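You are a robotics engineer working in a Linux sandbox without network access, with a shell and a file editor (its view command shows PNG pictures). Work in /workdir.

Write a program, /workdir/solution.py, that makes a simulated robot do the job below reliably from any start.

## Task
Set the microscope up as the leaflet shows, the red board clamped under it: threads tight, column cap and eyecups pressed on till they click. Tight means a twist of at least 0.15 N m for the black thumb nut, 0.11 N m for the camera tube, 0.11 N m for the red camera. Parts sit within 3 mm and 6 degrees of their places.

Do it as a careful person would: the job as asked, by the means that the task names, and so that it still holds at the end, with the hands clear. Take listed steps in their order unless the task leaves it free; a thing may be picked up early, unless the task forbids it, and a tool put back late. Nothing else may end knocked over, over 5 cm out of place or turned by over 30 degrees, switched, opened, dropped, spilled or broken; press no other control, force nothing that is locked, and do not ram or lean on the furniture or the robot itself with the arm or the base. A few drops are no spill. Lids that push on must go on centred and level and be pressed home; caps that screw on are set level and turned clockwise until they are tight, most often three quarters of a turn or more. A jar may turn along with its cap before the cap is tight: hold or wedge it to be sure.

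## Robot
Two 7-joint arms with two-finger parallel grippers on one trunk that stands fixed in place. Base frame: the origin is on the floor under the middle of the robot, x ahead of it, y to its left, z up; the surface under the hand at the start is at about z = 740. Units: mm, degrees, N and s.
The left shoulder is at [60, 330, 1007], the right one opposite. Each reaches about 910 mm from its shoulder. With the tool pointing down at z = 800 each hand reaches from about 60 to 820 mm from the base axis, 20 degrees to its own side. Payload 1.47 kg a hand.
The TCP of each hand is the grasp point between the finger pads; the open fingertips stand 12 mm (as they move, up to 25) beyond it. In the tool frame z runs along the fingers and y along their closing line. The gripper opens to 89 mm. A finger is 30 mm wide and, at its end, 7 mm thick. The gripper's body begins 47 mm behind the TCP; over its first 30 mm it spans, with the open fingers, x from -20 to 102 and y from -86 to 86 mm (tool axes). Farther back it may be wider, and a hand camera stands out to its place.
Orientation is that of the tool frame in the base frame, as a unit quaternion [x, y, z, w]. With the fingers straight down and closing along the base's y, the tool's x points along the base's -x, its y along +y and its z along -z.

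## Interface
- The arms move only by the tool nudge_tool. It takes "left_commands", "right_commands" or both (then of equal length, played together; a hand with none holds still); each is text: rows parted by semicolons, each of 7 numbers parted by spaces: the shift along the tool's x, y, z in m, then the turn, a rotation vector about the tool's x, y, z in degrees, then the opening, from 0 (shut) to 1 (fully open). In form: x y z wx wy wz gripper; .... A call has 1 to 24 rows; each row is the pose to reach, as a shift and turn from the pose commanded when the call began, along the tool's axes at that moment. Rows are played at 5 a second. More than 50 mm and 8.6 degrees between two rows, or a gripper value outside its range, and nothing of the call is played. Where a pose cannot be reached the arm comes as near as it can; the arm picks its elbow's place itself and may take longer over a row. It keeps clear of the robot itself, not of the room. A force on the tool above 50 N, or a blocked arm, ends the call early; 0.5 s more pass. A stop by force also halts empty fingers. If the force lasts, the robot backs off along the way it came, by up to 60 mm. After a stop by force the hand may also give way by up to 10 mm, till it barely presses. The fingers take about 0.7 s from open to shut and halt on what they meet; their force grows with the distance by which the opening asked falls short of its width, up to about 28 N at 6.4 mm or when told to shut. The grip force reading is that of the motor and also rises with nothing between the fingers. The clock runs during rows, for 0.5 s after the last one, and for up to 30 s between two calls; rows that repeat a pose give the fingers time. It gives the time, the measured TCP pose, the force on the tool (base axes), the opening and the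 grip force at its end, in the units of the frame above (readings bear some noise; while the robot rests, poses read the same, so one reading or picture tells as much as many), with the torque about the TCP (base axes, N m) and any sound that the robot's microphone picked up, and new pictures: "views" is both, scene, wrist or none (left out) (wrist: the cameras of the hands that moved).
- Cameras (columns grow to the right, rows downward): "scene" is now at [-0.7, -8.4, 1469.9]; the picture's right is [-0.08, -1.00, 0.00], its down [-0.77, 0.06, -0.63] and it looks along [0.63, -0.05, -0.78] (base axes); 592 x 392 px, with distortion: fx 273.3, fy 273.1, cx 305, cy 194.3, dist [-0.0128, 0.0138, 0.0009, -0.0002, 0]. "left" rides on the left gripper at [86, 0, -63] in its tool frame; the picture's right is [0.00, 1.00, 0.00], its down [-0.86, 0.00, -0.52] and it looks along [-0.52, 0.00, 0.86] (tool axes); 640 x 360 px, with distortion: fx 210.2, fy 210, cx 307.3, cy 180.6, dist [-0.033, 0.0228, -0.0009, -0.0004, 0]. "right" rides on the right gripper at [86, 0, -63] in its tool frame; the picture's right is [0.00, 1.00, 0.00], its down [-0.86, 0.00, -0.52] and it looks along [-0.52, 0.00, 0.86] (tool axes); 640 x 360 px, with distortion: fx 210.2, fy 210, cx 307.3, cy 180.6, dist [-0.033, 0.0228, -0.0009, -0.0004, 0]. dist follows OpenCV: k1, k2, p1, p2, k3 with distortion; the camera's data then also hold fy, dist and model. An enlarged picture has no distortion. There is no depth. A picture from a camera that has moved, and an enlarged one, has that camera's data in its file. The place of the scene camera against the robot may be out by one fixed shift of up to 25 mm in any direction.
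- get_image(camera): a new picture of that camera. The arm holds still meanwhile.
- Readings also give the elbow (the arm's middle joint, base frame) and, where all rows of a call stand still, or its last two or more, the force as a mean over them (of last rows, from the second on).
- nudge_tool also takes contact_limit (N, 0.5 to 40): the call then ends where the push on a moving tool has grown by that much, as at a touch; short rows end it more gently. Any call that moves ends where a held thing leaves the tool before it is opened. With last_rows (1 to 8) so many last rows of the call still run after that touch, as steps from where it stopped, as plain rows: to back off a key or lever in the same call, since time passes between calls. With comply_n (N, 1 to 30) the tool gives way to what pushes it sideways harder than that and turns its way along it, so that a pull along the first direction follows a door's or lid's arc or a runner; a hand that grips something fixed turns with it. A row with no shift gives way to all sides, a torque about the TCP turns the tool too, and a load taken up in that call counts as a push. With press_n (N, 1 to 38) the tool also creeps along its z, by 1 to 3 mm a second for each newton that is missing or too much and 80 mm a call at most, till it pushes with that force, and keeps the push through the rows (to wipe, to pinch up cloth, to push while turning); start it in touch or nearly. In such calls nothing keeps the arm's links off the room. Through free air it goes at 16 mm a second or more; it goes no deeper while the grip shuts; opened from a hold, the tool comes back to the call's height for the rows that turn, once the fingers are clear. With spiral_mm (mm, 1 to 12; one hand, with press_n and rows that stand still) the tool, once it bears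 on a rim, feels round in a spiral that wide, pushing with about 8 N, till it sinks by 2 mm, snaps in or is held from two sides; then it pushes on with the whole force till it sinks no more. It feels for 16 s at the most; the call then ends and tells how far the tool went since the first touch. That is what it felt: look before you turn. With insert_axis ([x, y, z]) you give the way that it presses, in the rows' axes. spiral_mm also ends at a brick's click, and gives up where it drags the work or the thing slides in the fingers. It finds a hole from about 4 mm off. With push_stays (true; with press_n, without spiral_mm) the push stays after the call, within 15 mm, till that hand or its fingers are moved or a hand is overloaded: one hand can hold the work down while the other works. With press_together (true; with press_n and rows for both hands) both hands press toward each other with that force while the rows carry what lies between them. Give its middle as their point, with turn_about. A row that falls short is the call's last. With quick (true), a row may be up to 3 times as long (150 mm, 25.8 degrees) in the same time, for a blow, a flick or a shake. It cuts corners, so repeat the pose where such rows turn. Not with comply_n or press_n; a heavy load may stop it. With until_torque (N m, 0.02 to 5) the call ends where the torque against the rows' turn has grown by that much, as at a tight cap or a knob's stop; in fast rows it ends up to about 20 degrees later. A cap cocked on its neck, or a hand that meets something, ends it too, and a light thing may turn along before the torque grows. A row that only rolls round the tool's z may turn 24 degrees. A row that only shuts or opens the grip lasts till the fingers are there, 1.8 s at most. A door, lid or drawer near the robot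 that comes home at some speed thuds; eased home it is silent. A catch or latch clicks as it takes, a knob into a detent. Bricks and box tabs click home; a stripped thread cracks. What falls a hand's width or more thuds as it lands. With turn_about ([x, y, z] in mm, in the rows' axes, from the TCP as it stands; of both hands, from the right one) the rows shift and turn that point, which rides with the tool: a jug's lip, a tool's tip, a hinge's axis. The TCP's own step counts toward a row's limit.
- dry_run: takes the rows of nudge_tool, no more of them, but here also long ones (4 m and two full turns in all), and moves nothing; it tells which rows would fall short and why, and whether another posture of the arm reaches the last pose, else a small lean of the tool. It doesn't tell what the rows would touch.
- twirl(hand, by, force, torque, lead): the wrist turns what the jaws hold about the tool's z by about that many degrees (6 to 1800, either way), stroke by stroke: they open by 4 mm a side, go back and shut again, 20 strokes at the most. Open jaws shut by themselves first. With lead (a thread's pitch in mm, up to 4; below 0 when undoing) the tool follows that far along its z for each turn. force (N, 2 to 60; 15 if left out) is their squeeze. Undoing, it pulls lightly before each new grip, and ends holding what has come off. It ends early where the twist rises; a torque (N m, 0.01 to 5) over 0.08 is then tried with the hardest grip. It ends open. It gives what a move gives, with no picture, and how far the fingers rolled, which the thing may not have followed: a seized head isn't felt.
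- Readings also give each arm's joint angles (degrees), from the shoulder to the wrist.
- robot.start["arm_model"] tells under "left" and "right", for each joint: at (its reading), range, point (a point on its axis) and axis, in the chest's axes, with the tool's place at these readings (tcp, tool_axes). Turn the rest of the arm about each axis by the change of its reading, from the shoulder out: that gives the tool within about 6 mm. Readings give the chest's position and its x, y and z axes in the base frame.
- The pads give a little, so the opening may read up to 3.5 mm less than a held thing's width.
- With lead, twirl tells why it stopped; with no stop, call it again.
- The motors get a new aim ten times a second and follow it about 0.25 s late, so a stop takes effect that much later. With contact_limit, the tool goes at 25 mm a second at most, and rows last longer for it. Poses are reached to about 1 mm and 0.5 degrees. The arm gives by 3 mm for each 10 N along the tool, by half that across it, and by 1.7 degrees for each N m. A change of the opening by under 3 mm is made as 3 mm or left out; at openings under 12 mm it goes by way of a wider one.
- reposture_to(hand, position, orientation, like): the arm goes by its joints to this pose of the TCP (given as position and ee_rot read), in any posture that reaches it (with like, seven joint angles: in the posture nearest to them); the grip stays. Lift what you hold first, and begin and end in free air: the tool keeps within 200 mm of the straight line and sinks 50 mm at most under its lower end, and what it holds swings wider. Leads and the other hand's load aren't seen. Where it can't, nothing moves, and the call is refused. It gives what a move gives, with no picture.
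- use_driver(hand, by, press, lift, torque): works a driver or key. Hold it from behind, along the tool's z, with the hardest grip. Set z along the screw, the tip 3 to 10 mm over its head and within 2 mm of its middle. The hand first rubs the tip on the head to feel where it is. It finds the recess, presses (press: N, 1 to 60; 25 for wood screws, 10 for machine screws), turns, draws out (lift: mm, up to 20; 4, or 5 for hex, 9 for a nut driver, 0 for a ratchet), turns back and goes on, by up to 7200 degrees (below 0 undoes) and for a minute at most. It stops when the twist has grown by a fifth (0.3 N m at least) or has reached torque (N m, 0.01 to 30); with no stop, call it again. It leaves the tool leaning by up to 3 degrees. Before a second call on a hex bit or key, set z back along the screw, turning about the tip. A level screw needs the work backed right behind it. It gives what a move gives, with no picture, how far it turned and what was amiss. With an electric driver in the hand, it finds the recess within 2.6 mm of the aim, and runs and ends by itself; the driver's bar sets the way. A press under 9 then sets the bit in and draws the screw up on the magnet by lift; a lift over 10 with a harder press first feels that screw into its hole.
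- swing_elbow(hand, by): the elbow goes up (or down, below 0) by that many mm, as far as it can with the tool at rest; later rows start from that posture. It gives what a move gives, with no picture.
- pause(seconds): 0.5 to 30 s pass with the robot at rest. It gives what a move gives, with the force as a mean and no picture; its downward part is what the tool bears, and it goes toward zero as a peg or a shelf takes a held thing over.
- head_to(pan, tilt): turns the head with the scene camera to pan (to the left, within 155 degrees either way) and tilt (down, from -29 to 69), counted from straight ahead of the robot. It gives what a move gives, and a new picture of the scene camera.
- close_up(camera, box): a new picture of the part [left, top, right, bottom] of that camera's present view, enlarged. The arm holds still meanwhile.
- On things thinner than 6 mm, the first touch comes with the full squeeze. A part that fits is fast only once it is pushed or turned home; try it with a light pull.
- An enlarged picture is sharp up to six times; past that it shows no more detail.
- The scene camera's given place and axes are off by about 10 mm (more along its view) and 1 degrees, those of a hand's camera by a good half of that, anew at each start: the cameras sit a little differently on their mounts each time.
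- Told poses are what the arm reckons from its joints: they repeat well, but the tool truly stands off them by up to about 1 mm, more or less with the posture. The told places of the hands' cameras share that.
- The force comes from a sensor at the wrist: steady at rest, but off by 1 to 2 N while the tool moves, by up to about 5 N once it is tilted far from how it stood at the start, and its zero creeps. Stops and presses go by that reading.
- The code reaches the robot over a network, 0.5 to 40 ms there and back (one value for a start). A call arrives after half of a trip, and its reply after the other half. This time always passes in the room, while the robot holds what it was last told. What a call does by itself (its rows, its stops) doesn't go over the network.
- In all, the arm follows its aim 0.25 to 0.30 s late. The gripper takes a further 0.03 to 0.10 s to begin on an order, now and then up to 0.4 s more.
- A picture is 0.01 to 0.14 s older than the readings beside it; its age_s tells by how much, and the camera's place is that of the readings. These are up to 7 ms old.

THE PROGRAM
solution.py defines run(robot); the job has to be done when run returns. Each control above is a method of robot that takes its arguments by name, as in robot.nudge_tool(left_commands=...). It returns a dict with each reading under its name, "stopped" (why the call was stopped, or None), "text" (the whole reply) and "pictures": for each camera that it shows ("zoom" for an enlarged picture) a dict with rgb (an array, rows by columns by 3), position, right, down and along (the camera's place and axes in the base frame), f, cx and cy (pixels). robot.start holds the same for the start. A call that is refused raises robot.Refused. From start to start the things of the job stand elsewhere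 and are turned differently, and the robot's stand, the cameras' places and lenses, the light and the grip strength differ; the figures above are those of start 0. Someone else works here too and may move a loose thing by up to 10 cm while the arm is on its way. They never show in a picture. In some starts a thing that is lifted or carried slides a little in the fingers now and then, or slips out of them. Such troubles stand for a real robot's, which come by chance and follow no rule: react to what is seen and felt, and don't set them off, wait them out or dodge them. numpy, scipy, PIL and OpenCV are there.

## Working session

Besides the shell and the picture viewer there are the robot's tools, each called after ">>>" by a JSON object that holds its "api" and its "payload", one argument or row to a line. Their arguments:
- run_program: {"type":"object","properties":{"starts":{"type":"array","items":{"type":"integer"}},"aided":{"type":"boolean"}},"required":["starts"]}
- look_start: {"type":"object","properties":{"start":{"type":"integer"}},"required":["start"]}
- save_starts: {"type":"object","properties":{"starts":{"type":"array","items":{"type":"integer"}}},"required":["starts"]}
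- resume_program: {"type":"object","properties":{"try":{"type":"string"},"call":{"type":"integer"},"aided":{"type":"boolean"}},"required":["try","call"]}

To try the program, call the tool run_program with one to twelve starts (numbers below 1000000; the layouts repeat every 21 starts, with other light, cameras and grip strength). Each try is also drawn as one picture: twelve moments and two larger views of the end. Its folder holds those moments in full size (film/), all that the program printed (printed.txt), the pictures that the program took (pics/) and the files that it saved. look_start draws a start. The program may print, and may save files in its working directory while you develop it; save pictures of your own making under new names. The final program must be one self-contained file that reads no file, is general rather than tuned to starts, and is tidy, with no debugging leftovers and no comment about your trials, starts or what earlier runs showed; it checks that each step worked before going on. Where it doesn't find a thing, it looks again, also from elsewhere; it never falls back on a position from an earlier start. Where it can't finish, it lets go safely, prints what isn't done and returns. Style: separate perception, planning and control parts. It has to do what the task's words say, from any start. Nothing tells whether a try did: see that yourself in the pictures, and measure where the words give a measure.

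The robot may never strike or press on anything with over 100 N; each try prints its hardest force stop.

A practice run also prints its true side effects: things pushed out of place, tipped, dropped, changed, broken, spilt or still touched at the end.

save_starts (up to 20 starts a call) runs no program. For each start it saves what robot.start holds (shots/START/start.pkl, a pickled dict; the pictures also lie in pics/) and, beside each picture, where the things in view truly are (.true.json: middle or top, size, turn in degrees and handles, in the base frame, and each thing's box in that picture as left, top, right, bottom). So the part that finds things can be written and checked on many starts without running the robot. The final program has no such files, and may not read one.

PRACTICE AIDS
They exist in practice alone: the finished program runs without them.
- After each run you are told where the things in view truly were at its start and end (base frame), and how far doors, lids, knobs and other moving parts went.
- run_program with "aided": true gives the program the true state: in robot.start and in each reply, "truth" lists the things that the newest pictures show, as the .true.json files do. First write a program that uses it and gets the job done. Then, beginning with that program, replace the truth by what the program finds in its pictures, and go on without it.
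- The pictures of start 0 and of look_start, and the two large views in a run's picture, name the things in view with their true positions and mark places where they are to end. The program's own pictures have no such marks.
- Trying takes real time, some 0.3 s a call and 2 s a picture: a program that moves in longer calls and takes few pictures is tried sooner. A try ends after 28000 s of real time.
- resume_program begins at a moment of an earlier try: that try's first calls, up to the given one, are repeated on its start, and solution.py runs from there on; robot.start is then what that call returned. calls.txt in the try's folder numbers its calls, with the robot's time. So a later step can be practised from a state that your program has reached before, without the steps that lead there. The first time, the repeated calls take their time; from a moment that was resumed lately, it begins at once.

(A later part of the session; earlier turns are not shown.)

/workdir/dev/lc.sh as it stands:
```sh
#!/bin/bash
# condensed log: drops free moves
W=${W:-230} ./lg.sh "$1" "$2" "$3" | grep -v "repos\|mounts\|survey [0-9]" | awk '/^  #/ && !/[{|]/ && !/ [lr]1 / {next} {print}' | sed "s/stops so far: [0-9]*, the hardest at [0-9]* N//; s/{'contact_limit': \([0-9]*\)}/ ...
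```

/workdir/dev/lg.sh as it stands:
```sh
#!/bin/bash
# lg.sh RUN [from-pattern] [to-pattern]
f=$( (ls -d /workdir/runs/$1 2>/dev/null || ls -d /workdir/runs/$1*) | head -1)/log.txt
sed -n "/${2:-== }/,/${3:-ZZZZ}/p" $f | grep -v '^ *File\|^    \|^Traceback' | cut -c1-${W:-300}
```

```bash
cd /workdir/dev; W=210 ./lc.sh 032_start71 "== zoom" "== right eyepiece" | head -90; grep "survey [0-9]" ../runs/032_start71/log.txt | head -3 | cut -c1-900
```

```text
== zoom  call 629  real 2107s
 plan 1.6s zoom right w46 g22/1.2 (489,-95,761 l43 r84 o60)>(601,-39,861 l22 r32 o53)
 refit zoom True (491.1 -147.9 777.8) tilt 65.4 d (1.1 -0.3 -0.0) a0.0 q(0.56 0.48) s122
 refit zoom True (491.2 -147.2 777.7) tilt 65.4 d (0.1 0.7 -0.0) a0.5 q(0.52 0.35) s123
  #637 t1281 r12 p(491.4 -199.1 806.3) F(-1.0 -0.1 0.0) T(-0.04 -0.17 -0.06) w59.7 g0 c6 
  #638 t1282 r1 p(491.6 -199.8 806.4) F(-1.3 -1.4 0.2) T(-0.11 -0.09 -0.02) w46.1 g28  
  #639 t1285 r9 p(491.6 -200.3 846.9) F(-1.1 -0.6 -4.1) T(-0.23 -0.18 -0.07) w46.1 g28 c18 
 held True (-0.5 -0.1 1.3 -0.1 -0.7 -0.0) q(0.18 0.13 0.12 0.11 0.09 0.50 0.18 0.22 0.18) s124
 stand True base (602.3 -40.7 739.4 -0.0 0.0 -0.1) q(0.60) s126
 placed arm (0.2 0.0 0.1 -0.2 -0.1 0.0) q(0.66) s127
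  #644 t1295 r4 p(603.1 -40.2 1029.1) F(-0.5 0.1 -4.2) T(-0.02 -0.09 -0.04) w46.1 g28 c8 
  #645 t1300 r21 p(603.9 -40.4 975.4) F(-0.3 0.0 -1.5) T(0.05 -0.09 -0.05) w46.1 g28 c5 row21 TOUCH
 lower left 0.2
 insert True (0.3 -0.1 0.2)
  #646 t1302 r1 p(603.9 -40.4 975.5) F(-0.4 0.4 0.4) T(-0.06 -0.04 -0.05) w52.9 g0  
 stand True base (602.3 -40.6 739.1 -0.0 0.0 -0.1) q(0.60) s129
 placed arm (-0.0 -0.0 -0.1 -0.1 0.1 0.0) q(0.74) s130
 placed zoom (-0.1 0.7 0.3 0.4 -0.2 -0.0) q(0.64 0.64 0.64 0.64 0.64) s131
 check felt (0.7 -0.5 0.2 -0.2 -0.2 0.0) seen (0.6 0.2 0.3 0.2 -0.4 -0.0) at (609.5 -40.5 914.4)
== head  call 651  real 2158s
 plan 0.4s head left w54 g7/0.3 (681,210,740 l7 r68 o68)>(599,-40,948 l8 r215 o61)
 refit head True (686.0 217.5 784.2) tilt 0.0 d (-0.6 -1.6 0.0) a0.1 q(0.58 0.55) s132
 refit head True (686.2 217.5 784.2) tilt 0.0 d (0.2 0.0 0.0) a0.2 q(0.54 0.42) s133
  #657 t1321 l12 p(676.8 199.5 788.5) F(0.1 -0.5 1.3) T(0.09 0.00 -0.03) w67.7 g0 c6 
  #658 t1323 l1 p(676.6 199.1 788.4) F(-0.1 0.0 1.3) T(-0.02 -0.01 -0.02) w54.1 g28  
  #659 t1325 l8 p(676.2 199.1 828.3) F(0.1 -0.4 -2.7) T(0.00 0.03 -0.02) w54.1 g28 c18 
 held True (1.1 -0.1 -0.9 -0.0 -0.1 -0.0) q(0.65) s134
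 stand True base (600.9 -40.1 739.3 0.1 0.1 0.1) q(0.56) s136
 placed zoom (0.7 0.4 -0.0 0.3 -0.7 0.1) q(0.53) s137
  #663 t1334 l5 p(605.8 -40.2 1020.4) F(0.6 -0.5 -2.3) T(0.09 0.04 0.00) w54.1 g28 c8 
  #664 t1339 l21 p(607.1 -40.9 996.6) F(-0.1 -0.4 -0.1) T(0.02 0.01 0.00) w54.1 g28 c5 row21 TOUCH
 lower left 0.1
 insert True (0.1 -0.4 0.1)
  #665 t1340 l1 p(607.2 -40.9 996.8) F(0.3 -0.4 1.5) T(0.05 0.07 -0.01) w60.4 g0  
 stand True base (600.8 -40.3 739.2 0.0 0.1 0.1) q(0.57) s139
 placed zoom (-0.3 -0.1 0.0 0.0 0.1 0.1) q(0.61) s140
 placed head (-0.6 0.1 -0.4 -0.3 1.1 0.1) q(0.46 0.46 0.46 0.41 0.45) s141
 check felt (-0.0 -0.3 0.2 0.1 0.2 -0.2) seen (-0.6 -0.2 -0.4 -0.2 1.3 -0.1) at (587.4 -40.7 992.6)
== left eyepiece  call 670  real 2203s
 plan 0.9s eyepiece left w30 g0/0.4 (446,278,740 l0 r79 o44)>(560,-9,1013 l30 r239 o37)
 refit eyepiece False (446.8 278.6 764.0) tilt 0.0 d (0.0 0.0 0.0) a0.0 q(0.00 0.08 0.04 0.06 0.00 0.07 0.07 0.04 0.07) s142
 !! TROUBLE it is not where it was
  #673 t1358 l1 p(445.8 278.8 931.0) F(0.4 -0.5 1.4) T(0.06 0.05 -0.02) w88.4 g0  
  #674 t1360 l6 p(445.4 278.9 981.1) F(0.3 -0.5 1.1) T(0.06 0.03 -0.01) w88.4 g0 c15 
 stand True base (601.4 -40.2 739.8 0.0 0.1 -0.1) q(0.52) s154
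 plan 3.5s eyepiece left w30 g0/0.4 (491,57,740 l0 r226 o44)>(561,-9,1013 l30 r238 o37)
 refit eyepiece True (491.3 56.3 764.0) tilt 0.0 d (-0.6 -1.4 -0.0) a0.0 q(0.73 0.59 0.41 0.38 0.70) s167
 refit eyepiece True (491.1 56.9 764.0) tilt 0.0 d (-0.1 0.7 -0.0) a0.0 q(0.62 0.75) s168
  #710 t1418 l12 p(491.3 56.9 790.8) F(0.0 -0.3 1.4) T(0.04 0.01 -0.01) w44.4 g0 c6 
  #711 t1419 l1 p(491.3 56.9 790.9) F(0.0 -0.3 1.4) T(0.03 0.01 -0.02) w29.6 g28  
  #712 t1421 l9 p(491.2 56.9 831.6) F(-0.2 -0.2 0.7) T(0.01 -0.03 0.00) w29.6 g28 c18 
 held True (0.2 0.0 0.8 -0.0 -0.3 -0.0) q(0.67) s169
 stand True base (601.0 -40.4 738.5 0.0 0.1 0.0) q(0.57) s171
 placed head (0.1 -0.0 -0.1 -0.0 -0.1 0.1) q(0.51) s172
  #716 t1428 l5 p(521.7 -10.1 1078.6) F(-0.1 -0.1 0.9) T(0.02 0.11 0.01) w29.6 g28 c8 
  #717 t1433 l21 p(534.6 -9.7 1056.9) F(-0.4 -0.1 1.6) T(0.05 0.15 0.01) w29.6 g28 c5 row21 TOUCH
 lower left -0.0
 insert True (0.3 0.2 0.1)
  #718 t1434 l1 p(534.6 -9.7 1056.9) F(0.1 -0.1 1.6) T(0.03 0.14 0.00) w36.4 g0  
 stand True base (601.0 -40.6 738.7 -0.1 0.1 0.1) q(0.57) s174
 placed head (0.2 -0.3 -0.1 -0.1 -0.2 -0.2) q(0.51) s175
 placed eyepiece (0.1 -0.9 0.3 -0.2 0.1 -0.2) q(0.62 0.62 0.62 0.62 0.62) s176
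 check felt (0.2 0.2 -0.0 -0.1 0.1 -0.0) seen (-0.6 -0.2 0.3 0.0 0.3 0.0) at (548.1 -9.7 1032.7)
== right eyepiece  call 723  real 2306s
 survey 260s True 24 leaflet(937 -263 870) t0; tray(523 -332 749) t0; rest(667 350 748) t0; nest(527 180 751) t0; board(563 -238 755) t0; eyecup(420 -331 747) t0; nut(489 -401 753) t0; sleeve(646 176 795) t0; holder(682 -283 758) t0; eyecup(433 -140 747) t0; lamp(794 -232 786) t0; lamp(783 -326 786) t0; nut(497 -0 747) t0; clamp(559 -317 757) t0; tube(633 -536 754) t90; clamp(556 -384 757) t0; camera(655 -405 762) t0; zoom(878 27 794) t0; arm(551 363 776) t4; eyepiece(447 279 764) t0; head(819 166 784) t0; cap(766 -431 748) t0; eyepiece(492 58 764) t0 shot 11
 survey 19s False 24 leaflet(937 -263 870) t0; tray(523 -332 749) t0; rest(667 350 748) t0; nest(527 180 751) t0; eyecup(420 -331 747) t0; eyecup(433 -140 747) t0; lamp(472 -50 786) t0; lamp(783 -326 786) t0; tube(690 -251 754) t90; camera(655 -405 762) t0; arm(551 363 776) t4; head(687 219 784) t0; cap(766 -431 748) t0; eyepiece(492 58 764) t0; zoom(518 158 771) t79; eyepiece(447 279 764) t0 shot 105
 survey 6s False 23 leaflet(937 -263 870) t0; tray(523 -332 749) t0; rest(667 350 748) t0; nest(527 180 751) t0; eyecup(420 -331 747) t0; eyecup(433 -140 747) t0; lamp(472 -50 786) t0; lamp(783 -326 786) t0; tube(690 -251 754) t90; camera(655 -405 762) t0; eyepiece(492 58 764) t0 shot 166
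```

```bash
cd /workdir/src; grep -n -A5 "^TRAY\|^NEST\|^REST" 20_parts.py | head -30; sed -n 120,220p 20_parts.py; grep "survey [0-9]" ../runs/032_start69/log.txt | head -2 | cut -c1-900
```

```text
82:TRAY = Shape([block('grey', 137, 290, 0, 6), *(drum('grey', 5, 6, 15, x=-34, y=y) for y in (63, 119))], spacing=4)
83:NEST = Shape([
84-    block('grey', 128, 108, 0, 6),
85-    block('dark', 36, 36, 6, 6.5, x=22, crisp=False),
86-    *(block('grey', 8.7, 35, 6, 23, frame=shift(22) @ turn(Z, side) @ shift(22)) for side in range(0, 360, 90))],
87-    spacing=4)
88:REST = Shape([block('grey', 190, 95, 0, 6), block('grey', 30, 77, 6, 19, x=-46)], spacing=4)
89-LEAFLET = Shape([
90-    block('print', 3, 414, 0, 315, frame=turn(Y, 19)),
91-    block('print', 120, 414, 0, 150, frame=turn(Y, 19) @ shift(61.5), crisp=False)], spacing=6)
92-
93-
    def rests(self):
        """Its stable attitudes on a level top, upright first, as frames under its centre."""
        ups = [Z]
        for up in self.shape.stable_ups() if self.loose else ():
            if min(angle_between(one, other) for one in self.alike(up) for other in ups) > 20:
                ups.append(up)
        tipped = [inverse(aligned(pose(), up)) for up in ups]
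        lowest = [carry(tip, self.shape.hull)[:, 2].min() if self.loose else 0.0 for tip in tipped]
        middle = self.shape.skin[0].mean(axis=0)
        return [shift(*-carry(tip, middle)[:2], -low) @ tip for tip, low in zip(tipped, lowest)]

    @cached_property
    def ups(self):
        """All the directions, in its own frame, that point up in a stable attitude."""
        return np.array([up for rest in self.rests for up in self.alike(rest[2, :3])])

    def alike(self, direction):
        return [carry(spin, direction * (1, side, side)) for spin in self.turns for side in SIDES[:1 + self.reversible]]

    def levelled(self, frame):
        """The frame turned about the thing's middle into the nearest stable attitude."""
        up, middle = frame[:3, :3] @ self.ups[(self.ups @ frame[2, :3]).argmax()], pose(carry(frame, self.shape.centre))
        return middle @ inverse(aligned(pose(), up)) @ inverse(middle) @ frame

    def unrest(self, frame):
        """By how many degrees it is out of the nearest stable attitude."""
        return gap(frame, self.levelled(frame))[1]

    def reversed(self, frame):
        return frame @ pose(self.shape.centre) @ turn(X, 180) @ pose(-self.shape.centre)

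    def righted(self, frame):
        """The same place: with z up if the thing is the same upside down, and with y level if it is round."""
        if self.reversible and frame[2, 2] < 0:
            frame = self.reversed(frame)
        return frame @ turn(Z, heading(frame[2])) if self.symmetry == self.ROUND else frame

    def oddness(self, frame):
        """By how many degrees its tilt differs from the ways in which it mostly lies."""
        return np.abs(np.subtract(self.tilts, angle_between(frame[:3, 2], Z))).min()

    def nearest(self, frame, model):
        """The frame for the same place that is most like the model."""
        if self.reversible and frame[:3, 2] @ model[:3, 2] < 0:
            frame = self.reversed(frame)
        if self.symmetry == self.ROUND:
            return frame @ turn(Z, heading(model[:3, 0] @ frame[:3, :3]))
        return min((frame @ spin for spin in self.turns), key=lambda like: gap(like, model)[1])

    def apart(self, first, second):
        """Distance and angle between two of its places, whichever way it is turned."""
        distance = np.linalg.norm(carry(first, self.shape.centre) - carry(second, self.shape.centre))
        if self.symmetry == self.ROUND:
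            return distance, angle_between(first[:3, 2], second[:3, 2])
        return distance, min(gap(first @ spin, second)[1] for spin in self.turns)


class Thing(Body):
    def __init__(self, kind, frame):
        super().__init__(kind.shape, frame)
        self.kind = kind


KINDS = {kind.name: kind for kind in [
    Kind('base', BASE, loose=False),
    Kind('leaflet', LEAFLET, loose=False),
    Kind('tray', TRAY, loose=False),
    Kind('nest', NEST, loose=False),
    Kind('rest', REST, loose=False),
    Kind('holder', HOLDER, 2),
    Kind('board', BOARD, perches=(2, 13), mark='dark', guises=2),
    Kind('clamp', CLAMP, 2, perches=(2, 13), reversible=True),
    Kind('nut', NUT, Kind.ROUND),
    Kind('sleeve', SLEEVE, 4, reversible=True),
    Kind('arm', ARM),
    Kind('cap', CAP, 4, lid=27),
    Kind('zoom', ZOOM, mark='red', guises=4),
    Kind('head', HEAD, tilts=(0, 34)),
    Kind('eyepiece', EYEPIECE, Kind.ROUND),
    Kind('eyecup', EYECUP, Kind.ROUND, soft=True),
    Kind('tube', TUBE, Kind.ROUND, tilts=(0, 90)),
    Kind('camera', CAMERA, 4),
    Kind('lamp', LAMP)]}

HAND_CAMERA = shift(86.17, 0, -62.26) @ turn(Y, -31.13) @ turn(Z, 90)
WIDEST = 88.8


def fingertip(width):
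    """How far the fingertips stand beyond the TCP at this opening."""
    return np.sqrt(55 ** 2 - (width / 2 - 8.93) ** 2) - 29.74


def finger_solids(width):
    solids = []
    for side in SIDES:
        pad = shift(0, side * width / 2, fingertip(width)) @ turn(X, -90 * side)
        solids += [block('dark', 29.3, 38, 0, 1.95, frame=pad @ shift(y=20.1 * side), corner=3),
                   block('dark', 32, 40, 1.95, 6.9, frame=pad @ shift(y=20 * side), corner=3.9),
                   block('dark', 17.9, 36, 6.9, 11.7, frame=pad @ shift(y=25.4 * side), corner=4)]
    return solids
 survey 279s True 24 leaflet(925 -284 870) t0; tray(497 -339 750) t0; rest(645 349 748) t0; nest(545 186 750) t0; board(527 -242 755) t0; nut(468 -149 747) t0; sleeve(705 123 795) t0; nut(526 -468 747) t0; zoom(459 64 794) t0; camera(777 -541 762) t0; eyepiece(438 312 764) t0; clamp(532 -321 758) t6; lamp(809 -9 786) t0; clamp(535 -388 759) t7; tube(792 -315 754) t90; lamp(778 -176 786) t0; arm(733 351 777) t10; eyepiece(490 324 764) t0; head(553 186 790) t0; cap(674 -374 748) t0; holder(646 -262 758) t0; eyecup(491 -72 747) t0; eyecup(745 -390 747) t0 shot 11
 survey 7s False 24 leaflet(925 -284 870) t0; tray(497 -339 750) t0; rest(645 349 748) t0; nest(545 186 750) t0; sleeve(705 123 795) t0; zoom(459 64 794) t0; camera(777 -541 762) t0; eyepiece(438 312 764) t0; lamp(809 -9 786) t0; tube(792 -315 754) t90; lamp(778 -176 786) t0; arm(733 351 777) t10; eyepiece(490 324 764) t0; head(553 186 790) t0; cap(674 -374 748) t0; eyecup(491 -72 747) t0; eyecup(745 -390 747) t0; nut(526 -467 747) t0 shot 76
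```

View /workdir/runs/032_start71/film.png

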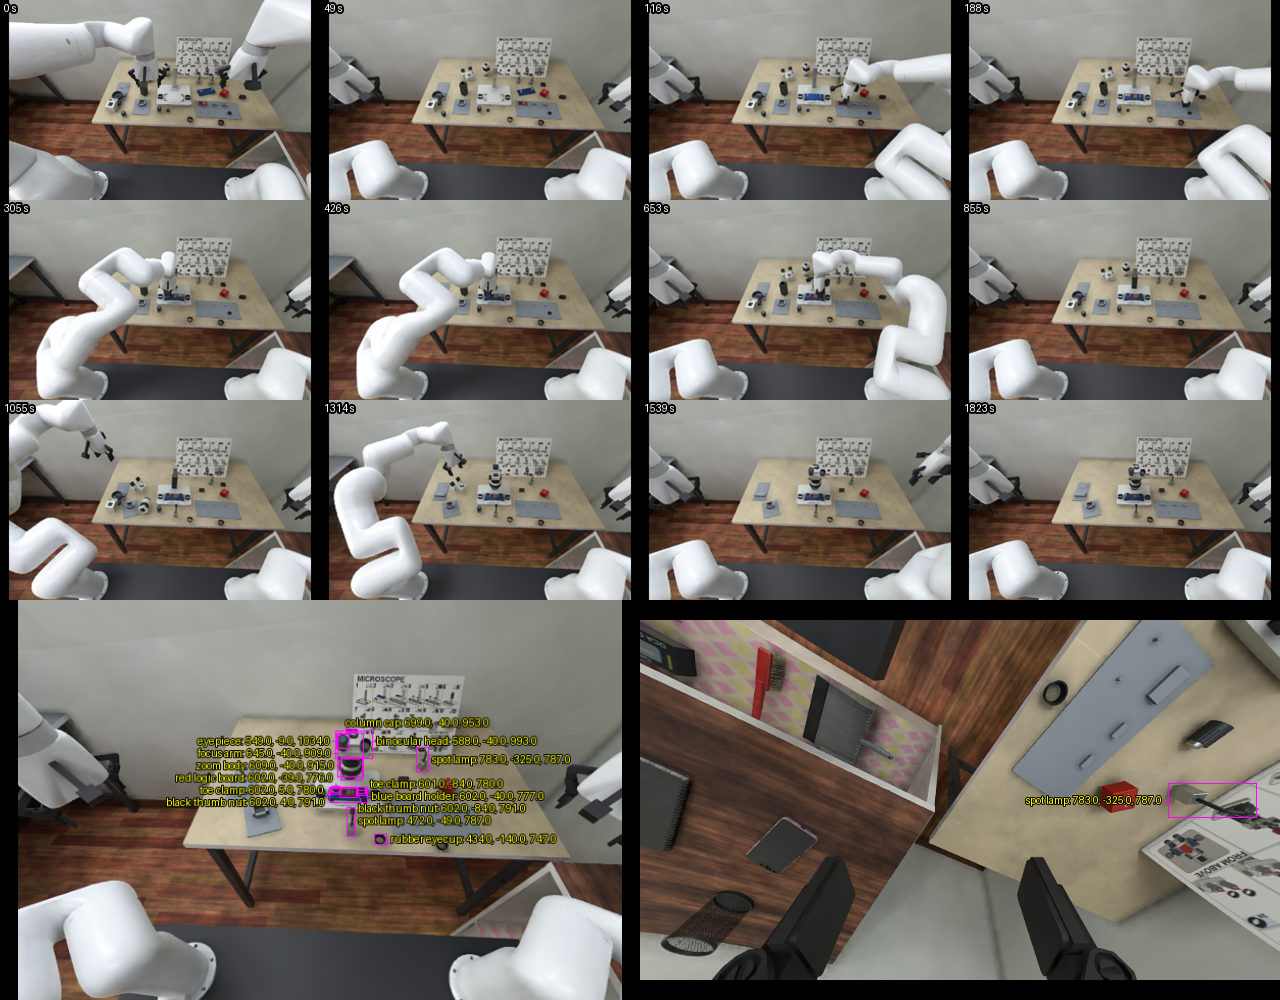

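```bash
cd /workdir/dev; W=200 ./lc.sh 032_start71 "== arm" "== cap" | tail -n +8 | head -90
```

```text
  #468 t891 r1 p(785.0 -235.0 785.8) F(-0.6 0.2 0.4) T(-0.03 -0.10 -0.03) w24.0 g28  
  #469 t894 r9 p(784.4 -234.1 827.0) F(-0.8 0.0 -1.2) T(0.01 -0.14 -0.02) w24.0 g28 c18 
 held True (-1.0 -0.0 -0.8 0.1 1.8 0.0) q(0.77) s77
  #472 t899 r6 p(464.6 -48.9 797.6) F(-0.5 0.5 -0.8) T(-0.08 -0.08 -0.03) w24.0 g28 c8 
  #473 t902 r16 p(465.0 -49.7 786.2) F(-0.7 0.2 -0.1) T(-0.06 -0.11 -0.02) w24.0 g28 c5 row12 TOUCH
 lower left 1.0
  #474 t903 r1 p(465.0 -49.7 786.2) F(-0.6 0.2 -0.5) T(-0.04 -0.11 -0.02) w38.1 g0  
 plan 13.7s tube right w29 g90/3.5 (634,-515,754 l0 r75 o43)>(690,-230,754 l0 r97 o43)
 plan 15.1s tube right w29 g90/3.5 (634,-515,754 l0 r75 o43)>(690,-230,754 l0 r97 o43)
 refit tube True (633.0 -536.5 754.4) tilt 90.0 d (0.2 -0.3 0.0) a1.2 q(0.68 0.43 0.36 0.44 0.57) s78
 refit tube True (633.1 -536.7 754.4) tilt 90.0 d (0.1 -0.2 0.0) a0.4 q(0.65 0.53) s79
  #482 t929 r1 p(633.3 -537.0 804.5) F(-0.7 0.2 -0.1) T(-0.04 -0.12 0.00) w43.5 g0  
  #483 t932 r12 p(633.4 -537.0 769.1) F(-1.0 0.1 -0.3) T(-0.03 -0.15 0.01) w43.5 g0 c6 
  #484 t933 r1 p(633.5 -536.8 769.2) F(-0.9 0.3 -0.2) T(-0.02 -0.14 0.01) w29.6 g28  
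  #485 t935 r9 p(633.0 -536.9 809.1) F(-0.8 0.2 -0.8) T(-0.04 -0.13 0.00) w29.6 g28 c18 
 held True (0.6 -0.0 -1.2 0.0 2.1 0.0) q(0.66) s80
  #488 t940 r6 p(690.0 -251.4 781.4) F(-0.6 0.4 -0.8) T(-0.06 -0.11 0.00) w29.6 g28 c8 
  #489 t944 r16 p(690.0 -252.2 769.7) F(-0.6 0.5 0.5) T(-0.08 -0.13 0.00) w29.6 g28 c5 row13 TOUCH
 lower left 1.7
  #490 t944 r1 p(690.0 -252.2 769.6) F(-0.7 0.2 0.2) T(-0.05 -0.12 0.01) w42.8 g0  
 plan 7.0s head left w54 g27/1.1 (810,161,740 l28 r47 o68)>(681,210,740 l27 r82 o68)
 plan 6.4s head left w54 g27/1.1 (810,161,740 l28 r47 o68)>(681,210,740 l27 r82 o68)
 refit head True (820.2 166.5 784.2) tilt 0.0 d (1.3 0.7 0.0) a0.4 q(0.62 0.49) s81
 refit head True (820.7 166.6 784.4) tilt 0.0 d (0.5 0.1 0.1) a0.3 q(0.60 0.49) s82
  #499 t966 l12 p(798.5 154.2 787.3) F(0.2 -0.7 1.6) T(0.06 0.13 0.03) w68.0 g0 c6 
  #500 t968 l1 p(798.9 154.4 787.4) F(0.7 -1.0 1.6) T(0.09 0.13 0.03) w54.1 g28  
  #501 t970 l9 p(799.0 155.5 827.5) F(0.5 -0.6 -2.5) T(0.02 0.22 0.04) w54.1 g28 c18 
 held True (0.3 -0.1 -1.0 0.0 -0.1 0.1) q(0.04 0.07 0.05 0.07 0.07 0.27 0.28 0.20 0.16) s83
  #504 t975 l6 p(674.5 198.0 799.4) F(0.5 -0.7 -2.2) T(-0.08 0.15 0.04) w54.1 g28 c8 
  #505 t978 l16 p(675.1 197.7 787.7) F(0.4 -0.5 -0.3) T(-0.08 0.08 -0.01) w54.1 g28 c5 row14 TOUCH
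 lower left 1.2
  #506 t979 l1 p(675.1 197.7 787.8) F(0.4 -0.4 1.6) T(-0.03 0.09 0.00) w68.3 g0  
 plan 15.0s zoom left w65 g50/7.8 (873,22,740 l50 r20 o79)>(440,25,740 l50 r242 o79)
 plan 12.8s zoom left w65 g50/7.8 (873,22,740 l50 r20 o79)>(440,25,740 l50 r242 o79)
 refit zoom True (879.9 26.7 793.8) tilt 0.0 d (1.4 -0.0 0.0) a0.7 q(0.56 0.52) s84
 refit zoom True (879.1 27.0 793.8) tilt 0.0 d (-0.8 0.3 -0.0) a0.0 q(0.43 0.25 0.46 0.22 0.37 0.23 0.23 0.24 0.44) s85
  #516 t1006 l1 p(842.3 26.1 877.1) F(0.6 -0.6 1.9) T(0.12 0.29 0.05) w79.6 g0  
  #517 t1009 l13 p(869.4 23.4 853.6) F(0.4 -0.6 1.8) T(0.10 0.25 0.07) w79.6 g0 c6 
  #518 t1011 l1 p(869.5 22.8 854.3) F(0.9 -1.2 4.2) T(0.11 0.23 0.06) w64.8 g28  
  #519 t1013 l9 p(868.6 23.4 894.2) F(0.5 -0.3 -2.3) T(0.08 0.28 0.02) w64.8 g28 c18 
  #520 t1019 l18 p(603.7 110.5 993.6) F(0.8 0.1 1.3) T(0.00 0.09 -0.05) w0.0 g22  heard: thud | row18 the held thing left the tool; the commanded pose is now the measure
 !! TROUBLE it slipped out of the fingers
  #521 t1020 l1 p(603.8 110.5 993.6) F(0.3 -0.5 1.4) T(0.10 0.00 -0.04) w8.0 g0  heard: thud
  #522 t1022 l6 p(609.7 116.7 1042.8) F(0.1 -0.6 1.5) T(0.11 -0.02 -0.03) w8.0 g0 c15 
 stand True base (602.0 -40.3 739.8 0.0 -0.1 -0.1) q(0.55) s95
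 plan 22.4s zoom left w46 g75/3.7 (570,144,764 l52 r25 o60)>(489,-95,761 l9 r138 o60)
 plan 53.2s zoom left w46 g75/3.7 (570,144,764 l52 r25 o60)>(489,-95,761 l9 r138 o60)
 refit zoom True (518.0 156.4 770.7) tilt 80.0 d (-0.3 -1.1 -0.6) a1.3 q(0.54 0.32 0.37 0.35 0.30 0.27 0.44 0.33 0.46) s106
 refit zoom True (515.7 157.6 770.5) tilt 79.7 d (-2.3 1.1 -0.2) a1.5 q(0.56 0.20 0.51) s107
  #561 t1133 l1 p(452.1 120.4 813.3) F(0.7 -0.8 1.5) T(-0.10 0.11 0.08) w60.4 g0  
  #562 t1136 l12 p(461.0 146.4 792.0) F(0.8 -0.5 1.3) T(-0.10 0.11 0.09) w60.4 g0 c6 
  #563 t1138 l1 p(461.0 146.5 792.0) F(0.9 -0.7 1.5) T(-0.07 0.13 0.09) w46.1 g28  
  #564 t1140 l9 p(460.9 147.5 831.8) F(0.8 -0.4 -2.7) T(-0.14 0.36 0.08) w46.1 g28 c18 
 held True (-1.8 -0.0 2.8 -0.3 -0.8 0.2) q(0.68) s108
  #568 t1152 l5 p(489.1 -190.9 835.7) F(0.8 -0.5 -2.9) T(-0.10 0.12 -0.05) w46.1 g28 c8 
  #569 t1155 l16 p(490.0 -190.6 822.5) F(1.2 -0.3 -0.9) T(-0.05 0.08 -0.05) w46.1 g28 c5 row16 TOUCH
 lower left -0.8
  #570 t1156 l1 p(489.5 -190.3 822.6) F(0.8 -0.3 1.2) T(0.07 0.11 -0.04) w59.7 g0  
 plan 0.9s arm left w52 g27/1.1 (500,367,742 l23 r171 o66)>(698,-40,879 l28 r35 o59)
 refit arm True (550.6 364.3 775.5) tilt 4.4 d (-0.7 1.5 -0.4) a0.4 q(0.61 0.61 0.61) s109
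 refit arm True (550.8 364.6 775.7) tilt 4.5 d (0.2 0.4 0.2) a0.3 q(0.58 0.58 0.64) s110
  #578 t1172 l1 p(519.6 367.1 826.7) F(0.5 -0.7 1.0) T(0.08 0.00 -0.07) w65.6 g0  
  #579 t1174 l12 p(506.0 368.4 794.8) F(0.4 -0.4 1.2) T(0.03 -0.02 -0.05) w65.6 g0 c6 
  #580 t1177 l1 p(505.7 368.4 794.7) F(0.8 -0.8 1.3) T(0.08 0.00 -0.07) w52.0 g28  
  #581 t1179 l9 p(505.3 368.6 835.2) F(0.4 -0.6 -3.8) T(0.06 0.08 -0.06) w52.0 g28 c18 
 held True (0.1 -0.1 -0.2 -0.0 -0.3 -0.1) q(0.11 0.11 0.06 0.11 0.11 0.21 0.19 0.18 0.13) s111
 stand True base (602.6 -41.0 739.6 -0.0 -0.0 0.1) q(0.80) s113
  #586 t1192 l5 p(688.8 -40.2 1012.7) F(0.4 -0.4 -3.0) T(0.07 0.10 0.02) w52.0 g28 c8 
  #587 t1198 l21 p(689.2 -40.4 932.1) F(0.5 -0.6 -0.5) T(0.05 0.17 0.04) w52.0 g28 c5 row21 TOUCH
 lower left 0.3
 insert True (-0.2 0.3 0.3)
  #588 t1200 l1 p(689.0 -40.4 930.9) F(0.8 -0.7 1.4) T(0.10 0.20 0.04) w58.8 g0  
 stand True base (602.2 -40.7 739.6 -0.0 -0.0 0.1) q(0.69) s115
 placed arm (0.5 -0.3 -0.2 0.1 -0.4 0.1) q(0.59 0.59 0.59 0.59 0.59) s116
 check felt (-0.2 0.2 0.3 -0.1 -0.0 -0.1) seen (0.4 -0.1 -0.2 -0.0 -0.4 -0.0) at (645.3 -40.6 908.7)
== cap  call 593  real 2024s
```

```bash
cd /workdir/dev; W=200 ./lc.sh 032_start73 "== tube" "== camera" | head -70
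```

```text
== tube  call 672  real 2118s
 plan 9.1s tube right w29 g42/4.4 (664,-469,754 l47 r277 o43)>(465,25,740 l42 r91 o43)
 refit tube True (664.5 -450.8 754.4) tilt 90.0 d (-0.5 -1.9 -0.0) a1.4 q(0.57 0.51) s143
 refit tube True (665.7 -450.5 754.4) tilt 90.0 d (1.2 0.3 -0.0) a1.5 q(0.58 0.63) s144
  #680 t1290 r12 p(666.7 -409.3 796.8) F(-0.4 0.0 3.7) T(0.16 0.00 0.07) w42.9 g0 c6 row3 TOUCH
 !! TROUBLE the fingers met something
  #681 t1291 r1 p(666.0 -409.2 795.8) F(-0.5 0.0 2.0) T(0.19 -0.04 0.07) w51.5 g0  
  #682 t1294 r5 p(665.8 -371.6 829.5) F(-0.4 -0.2 2.0) T(0.22 -0.04 0.06) w51.5 g0 c15 
 stand True base (602.9 -39.4 739.7 0.1 -0.1 -0.1) q(0.49) s154
 plan 5.5s tube right w29 g89/3.5 (644,-422,754 l0 r77 o43)>(455,7,754 l0 r161 o43)
 refit tube True (642.9 -401.5 754.4) tilt 90.0 d (0.9 0.0 -0.0) a1.9 q(0.60 0.46 0.31 0.41 0.55) s165
 refit tube True (642.6 -402.5 754.4) tilt 90.0 d (-0.3 -1.0 0.0) a1.0 q(0.53 0.61) s166
  #720 t1383 r1 p(641.4 -402.1 803.8) F(0.0 -0.6 0.7) T(0.04 0.02 0.01) w42.9 g0  
  #721 t1386 r12 p(643.0 -402.3 769.8) F(-0.4 -0.5 0.6) T(0.04 -0.05 0.01) w42.9 g0 c6 
  #722 t1387 r1 p(642.8 -402.6 769.7) F(-0.2 -0.5 0.6) T(0.07 -0.02 0.01) w29.4 g28  
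  #723 t1389 r8 p(642.7 -402.6 809.5) F(-0.3 -0.9 -0.1) T(0.10 -0.02 0.00) w29.4 g28 c18 
  #724 t1395 r19 p(462.9 24.5 812.2) F(-0.1 -0.7 -0.3) T(0.07 0.00 0.01) w29.4 g28  the right forearm leant on something, up to 13 N | stops so far: 1 | row19 the arm w
 !! TROUBLE the arm did not get there
 held True (1.9 0.1 -1.0 -0.0 -0.3 0.1) q(0.05 0.09 0.07 0.08 0.09 0.43 0.43 0.44 0.20) s167
  #727 t1405 r6 p(642.8 -404.7 781.6) F(-0.3 -0.5 -0.3) T(0.04 -0.02 0.01) w29.4 g28 c8 stops so far: 1
  #728 t1408 r16 p(642.3 -404.5 769.4) F(-0.1 -0.4 0.6) T(0.02 -0.02 0.01) w29.4 g28 c5 stops so far: 1 | row13 TOUCH
 lower left 0.8
  #729 t1409 r1 p(642.3 -404.5 769.4) F(-0.3 -0.4 0.6) T(0.03 -0.03 0.01) w42.9 g0  stops so far: 1
 stand True base (602.4 -39.1 740.2 0.1 -0.0 0.0) q(0.52) s179
 plan 10.2s tube right w29 g75/4.3 (644,-423,754 l14 r84 o43)>(455,7,754 l21 r171 o43)
 refit tube True (642.8 -403.6 754.4) tilt 90.0 d (0.2 -1.1 -0.0) a1.0 q(0.60 0.53) s192
 refit tube True (643.0 -404.3 754.4) tilt 90.0 d (0.2 -0.6 0.0) a1.5 q(0.63 0.58) s193
  #765 t1466 r1 p(643.1 -397.1 809.0) F(-0.1 -0.2 0.7) T(0.04 -0.01 0.02) w42.9 g0  stops so far: 1
  #766 t1469 r12 p(643.3 -407.5 774.4) F(-0.1 -0.4 0.9) T(0.06 0.01 0.02) w42.9 g0 c6 stops so far: 1
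  #767 t1471 r1 p(643.3 -407.4 774.4) F(0.2 -0.4 0.8) T(0.05 0.01 0.01) w30.1 g28  stops so far: 1
  #768 t1473 r9 p(642.6 -407.3 814.6) F(-0.1 -0.3 0.0) T(0.03 0.00 0.01) w30.1 g28 c18 stops so far: 1
 held True (2.8 -0.2 -1.8 -0.0 -0.4 -0.3) q(0.09 0.12 0.13 0.11 0.09 0.28 0.25 0.27 0.25) s194
  #771 t1482 r6 p(458.2 22.9 786.1) F(-0.6 -0.3 0.3) T(0.06 -0.05 0.05) w30.1 g28 c8 stops so far: 1
  #772 t1485 r16 p(458.6 22.2 774.4) F(-0.1 -0.2 1.3) T(0.08 -0.01 0.03) w30.1 g28 c5 stops so far: 1 | row10 TOUCH
 lower left 1.6
  #773 t1486 r1 p(458.6 22.2 774.4) F(-0.2 -0.3 1.2) T(0.07 0.00 0.04) w43.2 g0  stops so far: 1
 plan 2.1s tube left w29 g42/4.0 (455,7,754 l47 r74 o43)>(490,325,740 l42 r247 o43)
 refit tube True (466.7 22.6 754.4) tilt 90.0 d (1.1 -3.3 -0.0) a1.4 q(0.60 0.53) s195
 refit tube True (466.7 22.9 754.4) tilt 90.0 d (0.0 0.3 0.0) a0.1 q(0.61 0.58) s196
  #784 t1505 l12 p(473.4 34.8 772.3) F(1.0 0.2 0.1) T(-0.02 0.10 -0.12) w42.9 g0 c6 stops so far: 1
  #785 t1506 l1 p(473.6 35.0 772.4) F(0.6 0.1 0.1) T(-0.04 0.06 -0.08) w29.4 g28  stops so far: 1
  #786 t1508 l8 p(473.8 35.6 811.7) F(0.7 0.1 -0.3) T(0.02 0.05 -0.10) w29.4 g28 c18 stops so far: 1
 held True (-2.5 0.0 0.4 -0.0 1.2 0.0) q(0.69) s197
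  #791 t1520 l6 p(490.2 345.2 786.2) F(0.5 -0.1 -0.7) T(0.01 0.05 -0.08) w29.4 g28 c8 stops so far: 1
  #792 t1523 l16 p(490.4 345.0 772.9) F(0.6 0.4 0.2) T(0.00 0.08 -0.10) w29.4 g28 c5 stops so far: 1 | row14 TOUCH
 lower left -0.4
  #793 t1524 l1 p(490.4 345.0 772.9) F(1.0 0.0 0.2) T(0.01 0.11 -0.13) w43.5 g0  stops so far: 1
 plan 0.7s tube left w29 g21/0.9 (490,325,740 l21 r25 o43)>(616,-38,1011 l22 r219 o36)
 refit tube True (490.8 327.6 760.8) tilt 0.0 d (0.8 2.6 0.0) a0.0 q(0.54 0.52) s198
 refit tube True (490.2 327.5 760.8) tilt 0.0 d (-0.6 -0.1 0.0) a0.0 q(0.56 0.56) s199
  #803 t1549 l12 p(494.0 330.0 770.9) F(0.7 0.0 0.2) T(0.02 0.08 -0.03) w42.9 g0 c6 stops so far: 1
  #804 t1550 l1 p(493.8 329.9 770.9) F(0.5 0.4 0.3) T(-0.02 0.06 -0.02) w30.1 g28  stops so far: 1
  #805 t1553 l9 p(493.6 329.9 810.8) F(0.9 0.1 -0.3) T(0.01 0.11 -0.04) w30.1 g28 c18 stops so far: 1
 held True (0.4 -0.1 0.3 -0.1 -0.4 -0.1) q(0.21 0.21 0.25 0.26 0.27 0.25 0.26 0.14 0.15) s200
 stand True base (601.3 -40.8 740.0 -0.1 0.1 -0.0) q(0.55) s202
 placed head (-0.3 0.1 0.0 0.3 0.3 0.8) q(0.30) s203
  #810 t1564 l5 p(610.8 -40.0 1054.4) F(0.2 0.1 -0.4) T(0.00 0.05 -0.01) w30.1 g28 c8 stops so far: 1
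  #811 t1567 l14 p(610.9 -39.7 1044.9) F(1.0 0.2 1.0) T(-0.04 0.14 -0.03) w30.1 g28 c5 stops so far: 1 | row13 TOUCH
 lower left 2.3
 insert True (0.2 0.1 2.3)
 screw 0.32 idle (-0.02 -0.06) calls 811-863 strokes 12 angle 6 went (0.2 0.3 -4.2) twists 0 0 0 -2 -5 -4 -0 3 -3 -1 0 -1 -1 -2 39 32 F (-2 -0 4) (-0 -0 -0) (-2 -0 0) (-0 -1 -0) (-0 -1 -0)
  #864 t1668 l1 p(611.4 -39.2 1040.5) F(0.1 -0.3 0.3) T(0.07 0.02 0.01) w35.8 g0  stops so far: 1
== camera  call 867  real 2786s
```

```bash
cd /workdir/src; cat 60_control.py
```

```text
# =====================================================================================
# Control: one hand, with its camera and its senses
# =====================================================================================

class Trouble(Exception):
    """Something went otherwise than planned."""


class NoLeg(Trouble):
    """No way is known to move a thing on."""


class Slip(Trouble):
    """The fingers have lost what they held."""


def surroundings(body, margin):
    """Points round the body, as far as the margin from it."""
    points = carry(body.frame, body.shape.hull)
    return np.vstack([points + margin * side * axis for side in SIDES for axis in (X, Y, Z)])


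def square(frame, reach):
    return carry(frame, [(x * reach, y * reach, 0) for x, y in CORNERS])


class Hand:
    """The aim is where the tool would be without a load; the rows of a call count from there."""

    MOST_ROWS, SWING, GIVE = 24, 7.0, np.array([0.15, 0.15, 0.3])

    def __init__(self, robot, limb):
        self.robot, self.limb, self.name = robot, limb, limb.name
        self.read(robot.start)
        self.camera = Camera(robot.start['pictures'][self.name], self.frame)
        self.aim, self.opening, self.clicked = self.frame, WIDEST, False
        self.load = self.held = None

    def read(self, reply):
        def reading(name):
            return np.array(reply[f'{self.name}_{name}'], float)
        self.frame = pose(reading('position'), Rotation.from_quat(reading('ee_rot')).as_matrix())
        self.force, self.torque, self.width = reading('wrist_force'), reading('ft_torque'), float(reading('grip_width'))
        self.elbow, self.angles = reading('elbow'), reading('joint angles')
        self.stopped, self.text = reply['stopped'], reply['text']

    def nudge(self, frames, **options):
        twists = [twist_of(inverse(self.aim) @ frame) / (1000, 1000, 1000, 1, 1, 1) for frame in frames]
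        rows = ';'.join(' '.join(f'{value:.5f}' for value in (*twist, self.opening / WIDEST)) for twist in twists)
        try:
            self.read(self.robot.nudge_tool(**{f'{self.name}_commands': rows}, **options))
        except self.robot.Refused as refusal:
            raise Trouble(f'a move was refused: {refusal}') from None
        heard = self.text.partition('heard:')[2].partition('\n')[0]
        self.clicked |= 'snap' in heard or 'click' in heard
        if self.load:
            self.load.frame = self.frame @ self.held
            if self.width < 1.5 or 'left the tool' in self.text:
                self.aim, self.load = self.frame, None
                raise Slip('it slipped out of the fingers')

    def play(self, frames, loaded=False, **options):
        """Sends the tool through the frames; tells whether it got to the last without a stop."""
        while len(frames):
            frames = [*self.steps(self.aim, frames[0], 48, 8.5), *frames[1:]]
            part, frames = frames[:self.MOST_ROWS], frames[self.MOST_ROWS:]
            self.nudge(part, **options)
            distance, angle = gap(part[-1], self.frame)
            if self.stopped or 'press_n' in options or distance > (15 if loaded else 2) or angle > 3:
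                self.aim = self.frame
            else:
                self.aim = part[-1] if loaded else blend(part[-1], self.frame, 0.5)
            if self.stopped or distance > 15:
                return False
        return True

    @staticmethod
    def steps(start, end, stride, swing=SWING):
        distance, angle = gap(start, end)
        count = int(max(distance / stride, angle / swing)) + 1
        return [blend(start, end, (k + 1) / count) for k in range(count)]

    def glide(self, target, stride=30.0, **options):
        done = self.play(self.steps(self.aim, target, stride), **options)
        return self.glide(target, stride, **options) if 'left the tool' in self.text else done

    def travel(self, target, bodies):
        """Takes the tool, with what it holds, to the target round the bodies."""
        balls = hand_balls(round(max(self.opening, self.width)), 12)
        if self.load:
            balls = np.vstack([balls, shape_balls(self.load.shape, self.held)])
        bodies = [body for body in bodies if body is not self.load]
        states = find_way(self.limb, self.aim, target, balls, bodies, bool(self.load))
        if states is None:
            raise Trouble('there is no free way')
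        frames = self.limb.along(states, 30 if self.load else 40, self.SWING)
        for part in np.array_split(frames, 3 if angle_between(target[:3, 2], -Z) > 40 else 1):
            if not self.play(part):
                self.limb.shunned.append(target)
                raise Trouble('the arm did not get there')
            if self.elbow[2] < self.limb.shoulder[2]:
                with suppress(self.robot.Refused):
                    self.read(self.robot.swing_elbow(hand=self.name, by=80))

    def take_posture(self, frame, angles):
        """Goes to the frame by the joints, so that they end near these angles; tells whether it could."""
        with suppress(self.robot.Refused):
            self.read(self.robot.reposture_to(
                hand=self.name, position=frame[:3, 3].tolist(), like=angles.tolist(),
                orientation=Rotation.from_matrix(frame[:3, :3]).as_quat().tolist()))
            self.aim = self.frame
            return True
        return False

    def unwind(self):
        """Brings the joints home, the elbow up and out; a wrist that has flipped over goes first, bit by bit."""
        joints = self.limb.joints
        if not self.take_posture(self.limb.home, joints.HOME) and self.angles[5] < 0:
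            for angles in np.linspace(self.angles, np.r_[self.angles[:4], joints.HOME[4:]], 9)[1:]:
                self.take_posture(joints.links(angles)[0], angles)
            self.take_posture(self.limb.home, joints.HOME)

    def set_opening(self, opening):
        self.opening, self.load = float(np.clip(opening, 0, WIDEST)), None
        self.play([self.aim], loaded=True)

    def push(self, direction, newtons, rows, **options):
        """Creeps along the direction till the tool pushes with this force."""
        self.play([self.aim] * rows, press_n=newtons, insert_axis=(direction @ self.aim[:3, :3]).tolist(), **options)

    def bend(self, free):
        """How far the arm is bent by the force that has come on top of the free one."""
        return self.aim[:3, :3] @ (self.GIVE * ((self.force - free) @ self.aim[:3, :3]))

    def bear(self, force):
        """Moves by as much as the arm has to bend for the force on the tool to become this."""
        self.play([moved(self.aim, self.bend(force))] * 3, loaded=True)

    def relax(self, free):
        """Gives way till the tool no longer pushes."""
        for _ in range(3):
            if np.linalg.norm(self.force - free) > 4:
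                self.bear(free)
        self.aim = self.frame

    def moment_about(self, frame):
        """The torque (N m) on the tool about the frame's z."""
        return (self.torque + np.cross(self.frame[:3, 3] - frame[:3, 3], self.force) / 1000) @ frame[:3, 2]

    def view(self, box):
        picture = self.robot.close_up(camera=self.name, box=[int(round(side)) for side in box])['pictures']['zoom']
        self.camera.align(picture, self.frame)
        return View(picture, self.camera, self.width)

    def view_of(self, points):
        return self.view(self.camera.box_round(carry(inverse(self.frame), points)))


# =====================================================================================
# Control: moves that go by feel
# =====================================================================================

def lower(hand, target, axis, guided, beyond=3.5):
    """Lowers the tool along the axis till it bears, slowly where it may touch; gives its height over the target."""
    heights = sorted({*np.arange(guided + 3, guided - 4, -1.2), *np.linspace(guided - 4, 3, 8 * (guided > 12)),
                      *np.arange(min(3, guided - 4), -beyond, -1.0)}, reverse=True)
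    if hand.glide(moved(target, axis * (guided + 5)), stride=5, contact_limit=8):
        hand.play([moved(target, axis * height) for height in heights], contact_limit=5)
    return (hand.frame - target)[:3, 3] @ axis


def insert(hand, target, axis, step, free):
    """Takes the held thing down its guide, feeling round where it sticks; tells whether it got as far as it can go."""
    def astray():
        return gap(level_with(hand.frame, pose(target[:3, 3]) @ aligned(pose(), axis)), target)[0] > 4.5

    enough = 3.5 if not (step.twist or step.press) else min(step.guided + 2, 9.5)
    left = lower(hand, target, axis, step.guided, 3.5 if step.drop else 5)
    for _ in range(4 * (step.guided > 3)):
        if not enough - 1 < left < step.guided + 3.5 or astray():
            break
        bend = hand.bend(free)
        hand.glide(moved(hand.aim, bend - axis * (bend @ axis)))
        hand.push(-axis, 10, 3, spiral_mm=4)
        hand.relax(free)
        before, left = left, (hand.frame - target)[:3, 3] @ axis
        if left > before - 1.5:
            break
    return left < enough and not astray()


def press(hand, target, axis, line):
    """Sets the fingertips down along the axis and presses against the line, harder and harder, till something clicks."""
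    free = hand.force
    lower(hand, target, axis, 9)
    for newtons in (10, 15, 20, 24, 28, 32, 35, 38, 40, 41, 42, 42):
        if not hand.clicked and gap(hand.frame, target)[0] < 11:
            hand.bear(free + newtons * line)
    hand.relax(free)
    hand.glide(moved(target, 30 * axis), stride=10)


class Screwing:
    """Runs a held thing down its thread stroke by stroke, and tightens it in small turns."""

    NUDGE, SLACK, DRAG = 3.0, 0.06, 0.12
    SNUG, RISE = 0.04, 0.004

    def __init__(self, hand, step, visit, free):
        self.hand, self.step, self.visit, self.free = hand, step, visit, free
        self.thing, self.tool, self.width = hand.load, inverse(hand.held), hand.width
        self.start, self.angle = hand.aim @ hand.held, 0.0
        self.idles, self.twists = [], [0.0] * 3

    def turn_to(self, angle, pace=8.2, **options):
        angles = np.linspace(self.angle, angle, int(abs(angle - self.angle) / pace) + 2)[1:]
        done = self.hand.play([self.start @ turn(Z, -each) @ self.tool for each in angles], loaded=True, **options)
        self.angle = angle if done else -twist_of(inverse(self.start) @ self.hand.aim @ inverse(self.tool))[5]
        return done

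    def centre(self):
        """Shifts the axis to where the fingers feel it."""
        across = self.hand.bend(self.free) @ self.start[:3, :3] * (1, 1, 0)
        self.start = self.start @ pose(0.7 * across.clip(-1, 1))

    def engage(self):
        """Makes the first stroke slowly and under a light push, so that the thread takes."""
        hand, axis = self.hand, self.visit.frame[:3, 2]
        for _ in range(3):
            if abs((hand.force - self.free) @ axis - 3.5) > 1.5:
                hand.bear(self.free + 4 * axis)
        self.start = hand.aim @ hand.held
        self.turn_to(STROKE, 4, until_torque=0.15)

    def regrip(self):
        """Goes back for another stroke, noting what the sensor reads with open fingers at both its ends."""
        hand = self.hand
        hand.set_opening(self.visit.opening)
        if self.angle < STROKE - 20:
            self.turn_to(STROKE)
        at_end, height = hand.moment_about(self.start), carry(inverse(self.visit.frame), self.start[:3, 3])[2]
        self.start = self.start @ shift(z=-self.step.lead * STROKE / 360 * (height > -1.5))
        self.turn_to(0)
        self.idles.append((hand.moment_about(self.start), at_end))
        self.free = hand.force
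        hand.set_opening(0)
        if hand.width < self.width - 4:
            raise Slip('it is no longer on its thread')
        self.centre()

    def feel(self):
        """The twist (N m) with which the thing resists, as the median of the last readings."""
        idle = np.interp(self.angle, (0, STROKE), np.mean(self.idles[-5:], axis=0))
        self.twists.append(self.hand.moment_about(self.start) - idle)
        return np.median(self.twists[-3:])

    def run(self, enough):
        """Turns till the twist is more than enough, or stays level as the fingers slip; gives that twist."""
        strokes = int(360 / STROKE * (self.step.guided / self.step.lead + 2))
        self.engage()
        careful = 6 * (self.angle < STROKE)
        self.regrip()
        for _ in range(strokes + 400):
            if self.angle > STROKE - 1:
                if len(self.idles) > strokes:
                    break
                self.regrip()
            if careful:
                self.turn_to(min(self.angle + self.NUDGE, STROKE))
            elif not self.turn_to(STROKE, until_torque=0.1):
                careful = 6
            twist = self.feel()
            self.thing.frame = self.start @ turn(Z, -self.angle)
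            if twist > enough:
                return twist
            if np.sum(np.greater(self.twists[-30:], self.DRAG)) >= 24:
                return np.median(self.twists[-15:])
            careful = 5 if twist > self.SLACK or self.twists[-1] > 1.5 * self.SLACK else max(careful - 1, 0)
            if not careful:
                self.centre()
        return 0.0

    def tighten(self):
        twist = self.run(1.5 * self.step.twist)
        print(f'{self.step.name}: turned with {twist:.2f} N m')
        return twist > self.step.twist

    def snug(self):
        """Turns till the thing bears, and back till it only just does; tells whether it came to bear."""
        twist = self.run(0.07)
        self.turn_to(self.angle - np.clip((twist - self.SNUG) / self.RISE, 0, 25))
        return twist > self.SNUG
```

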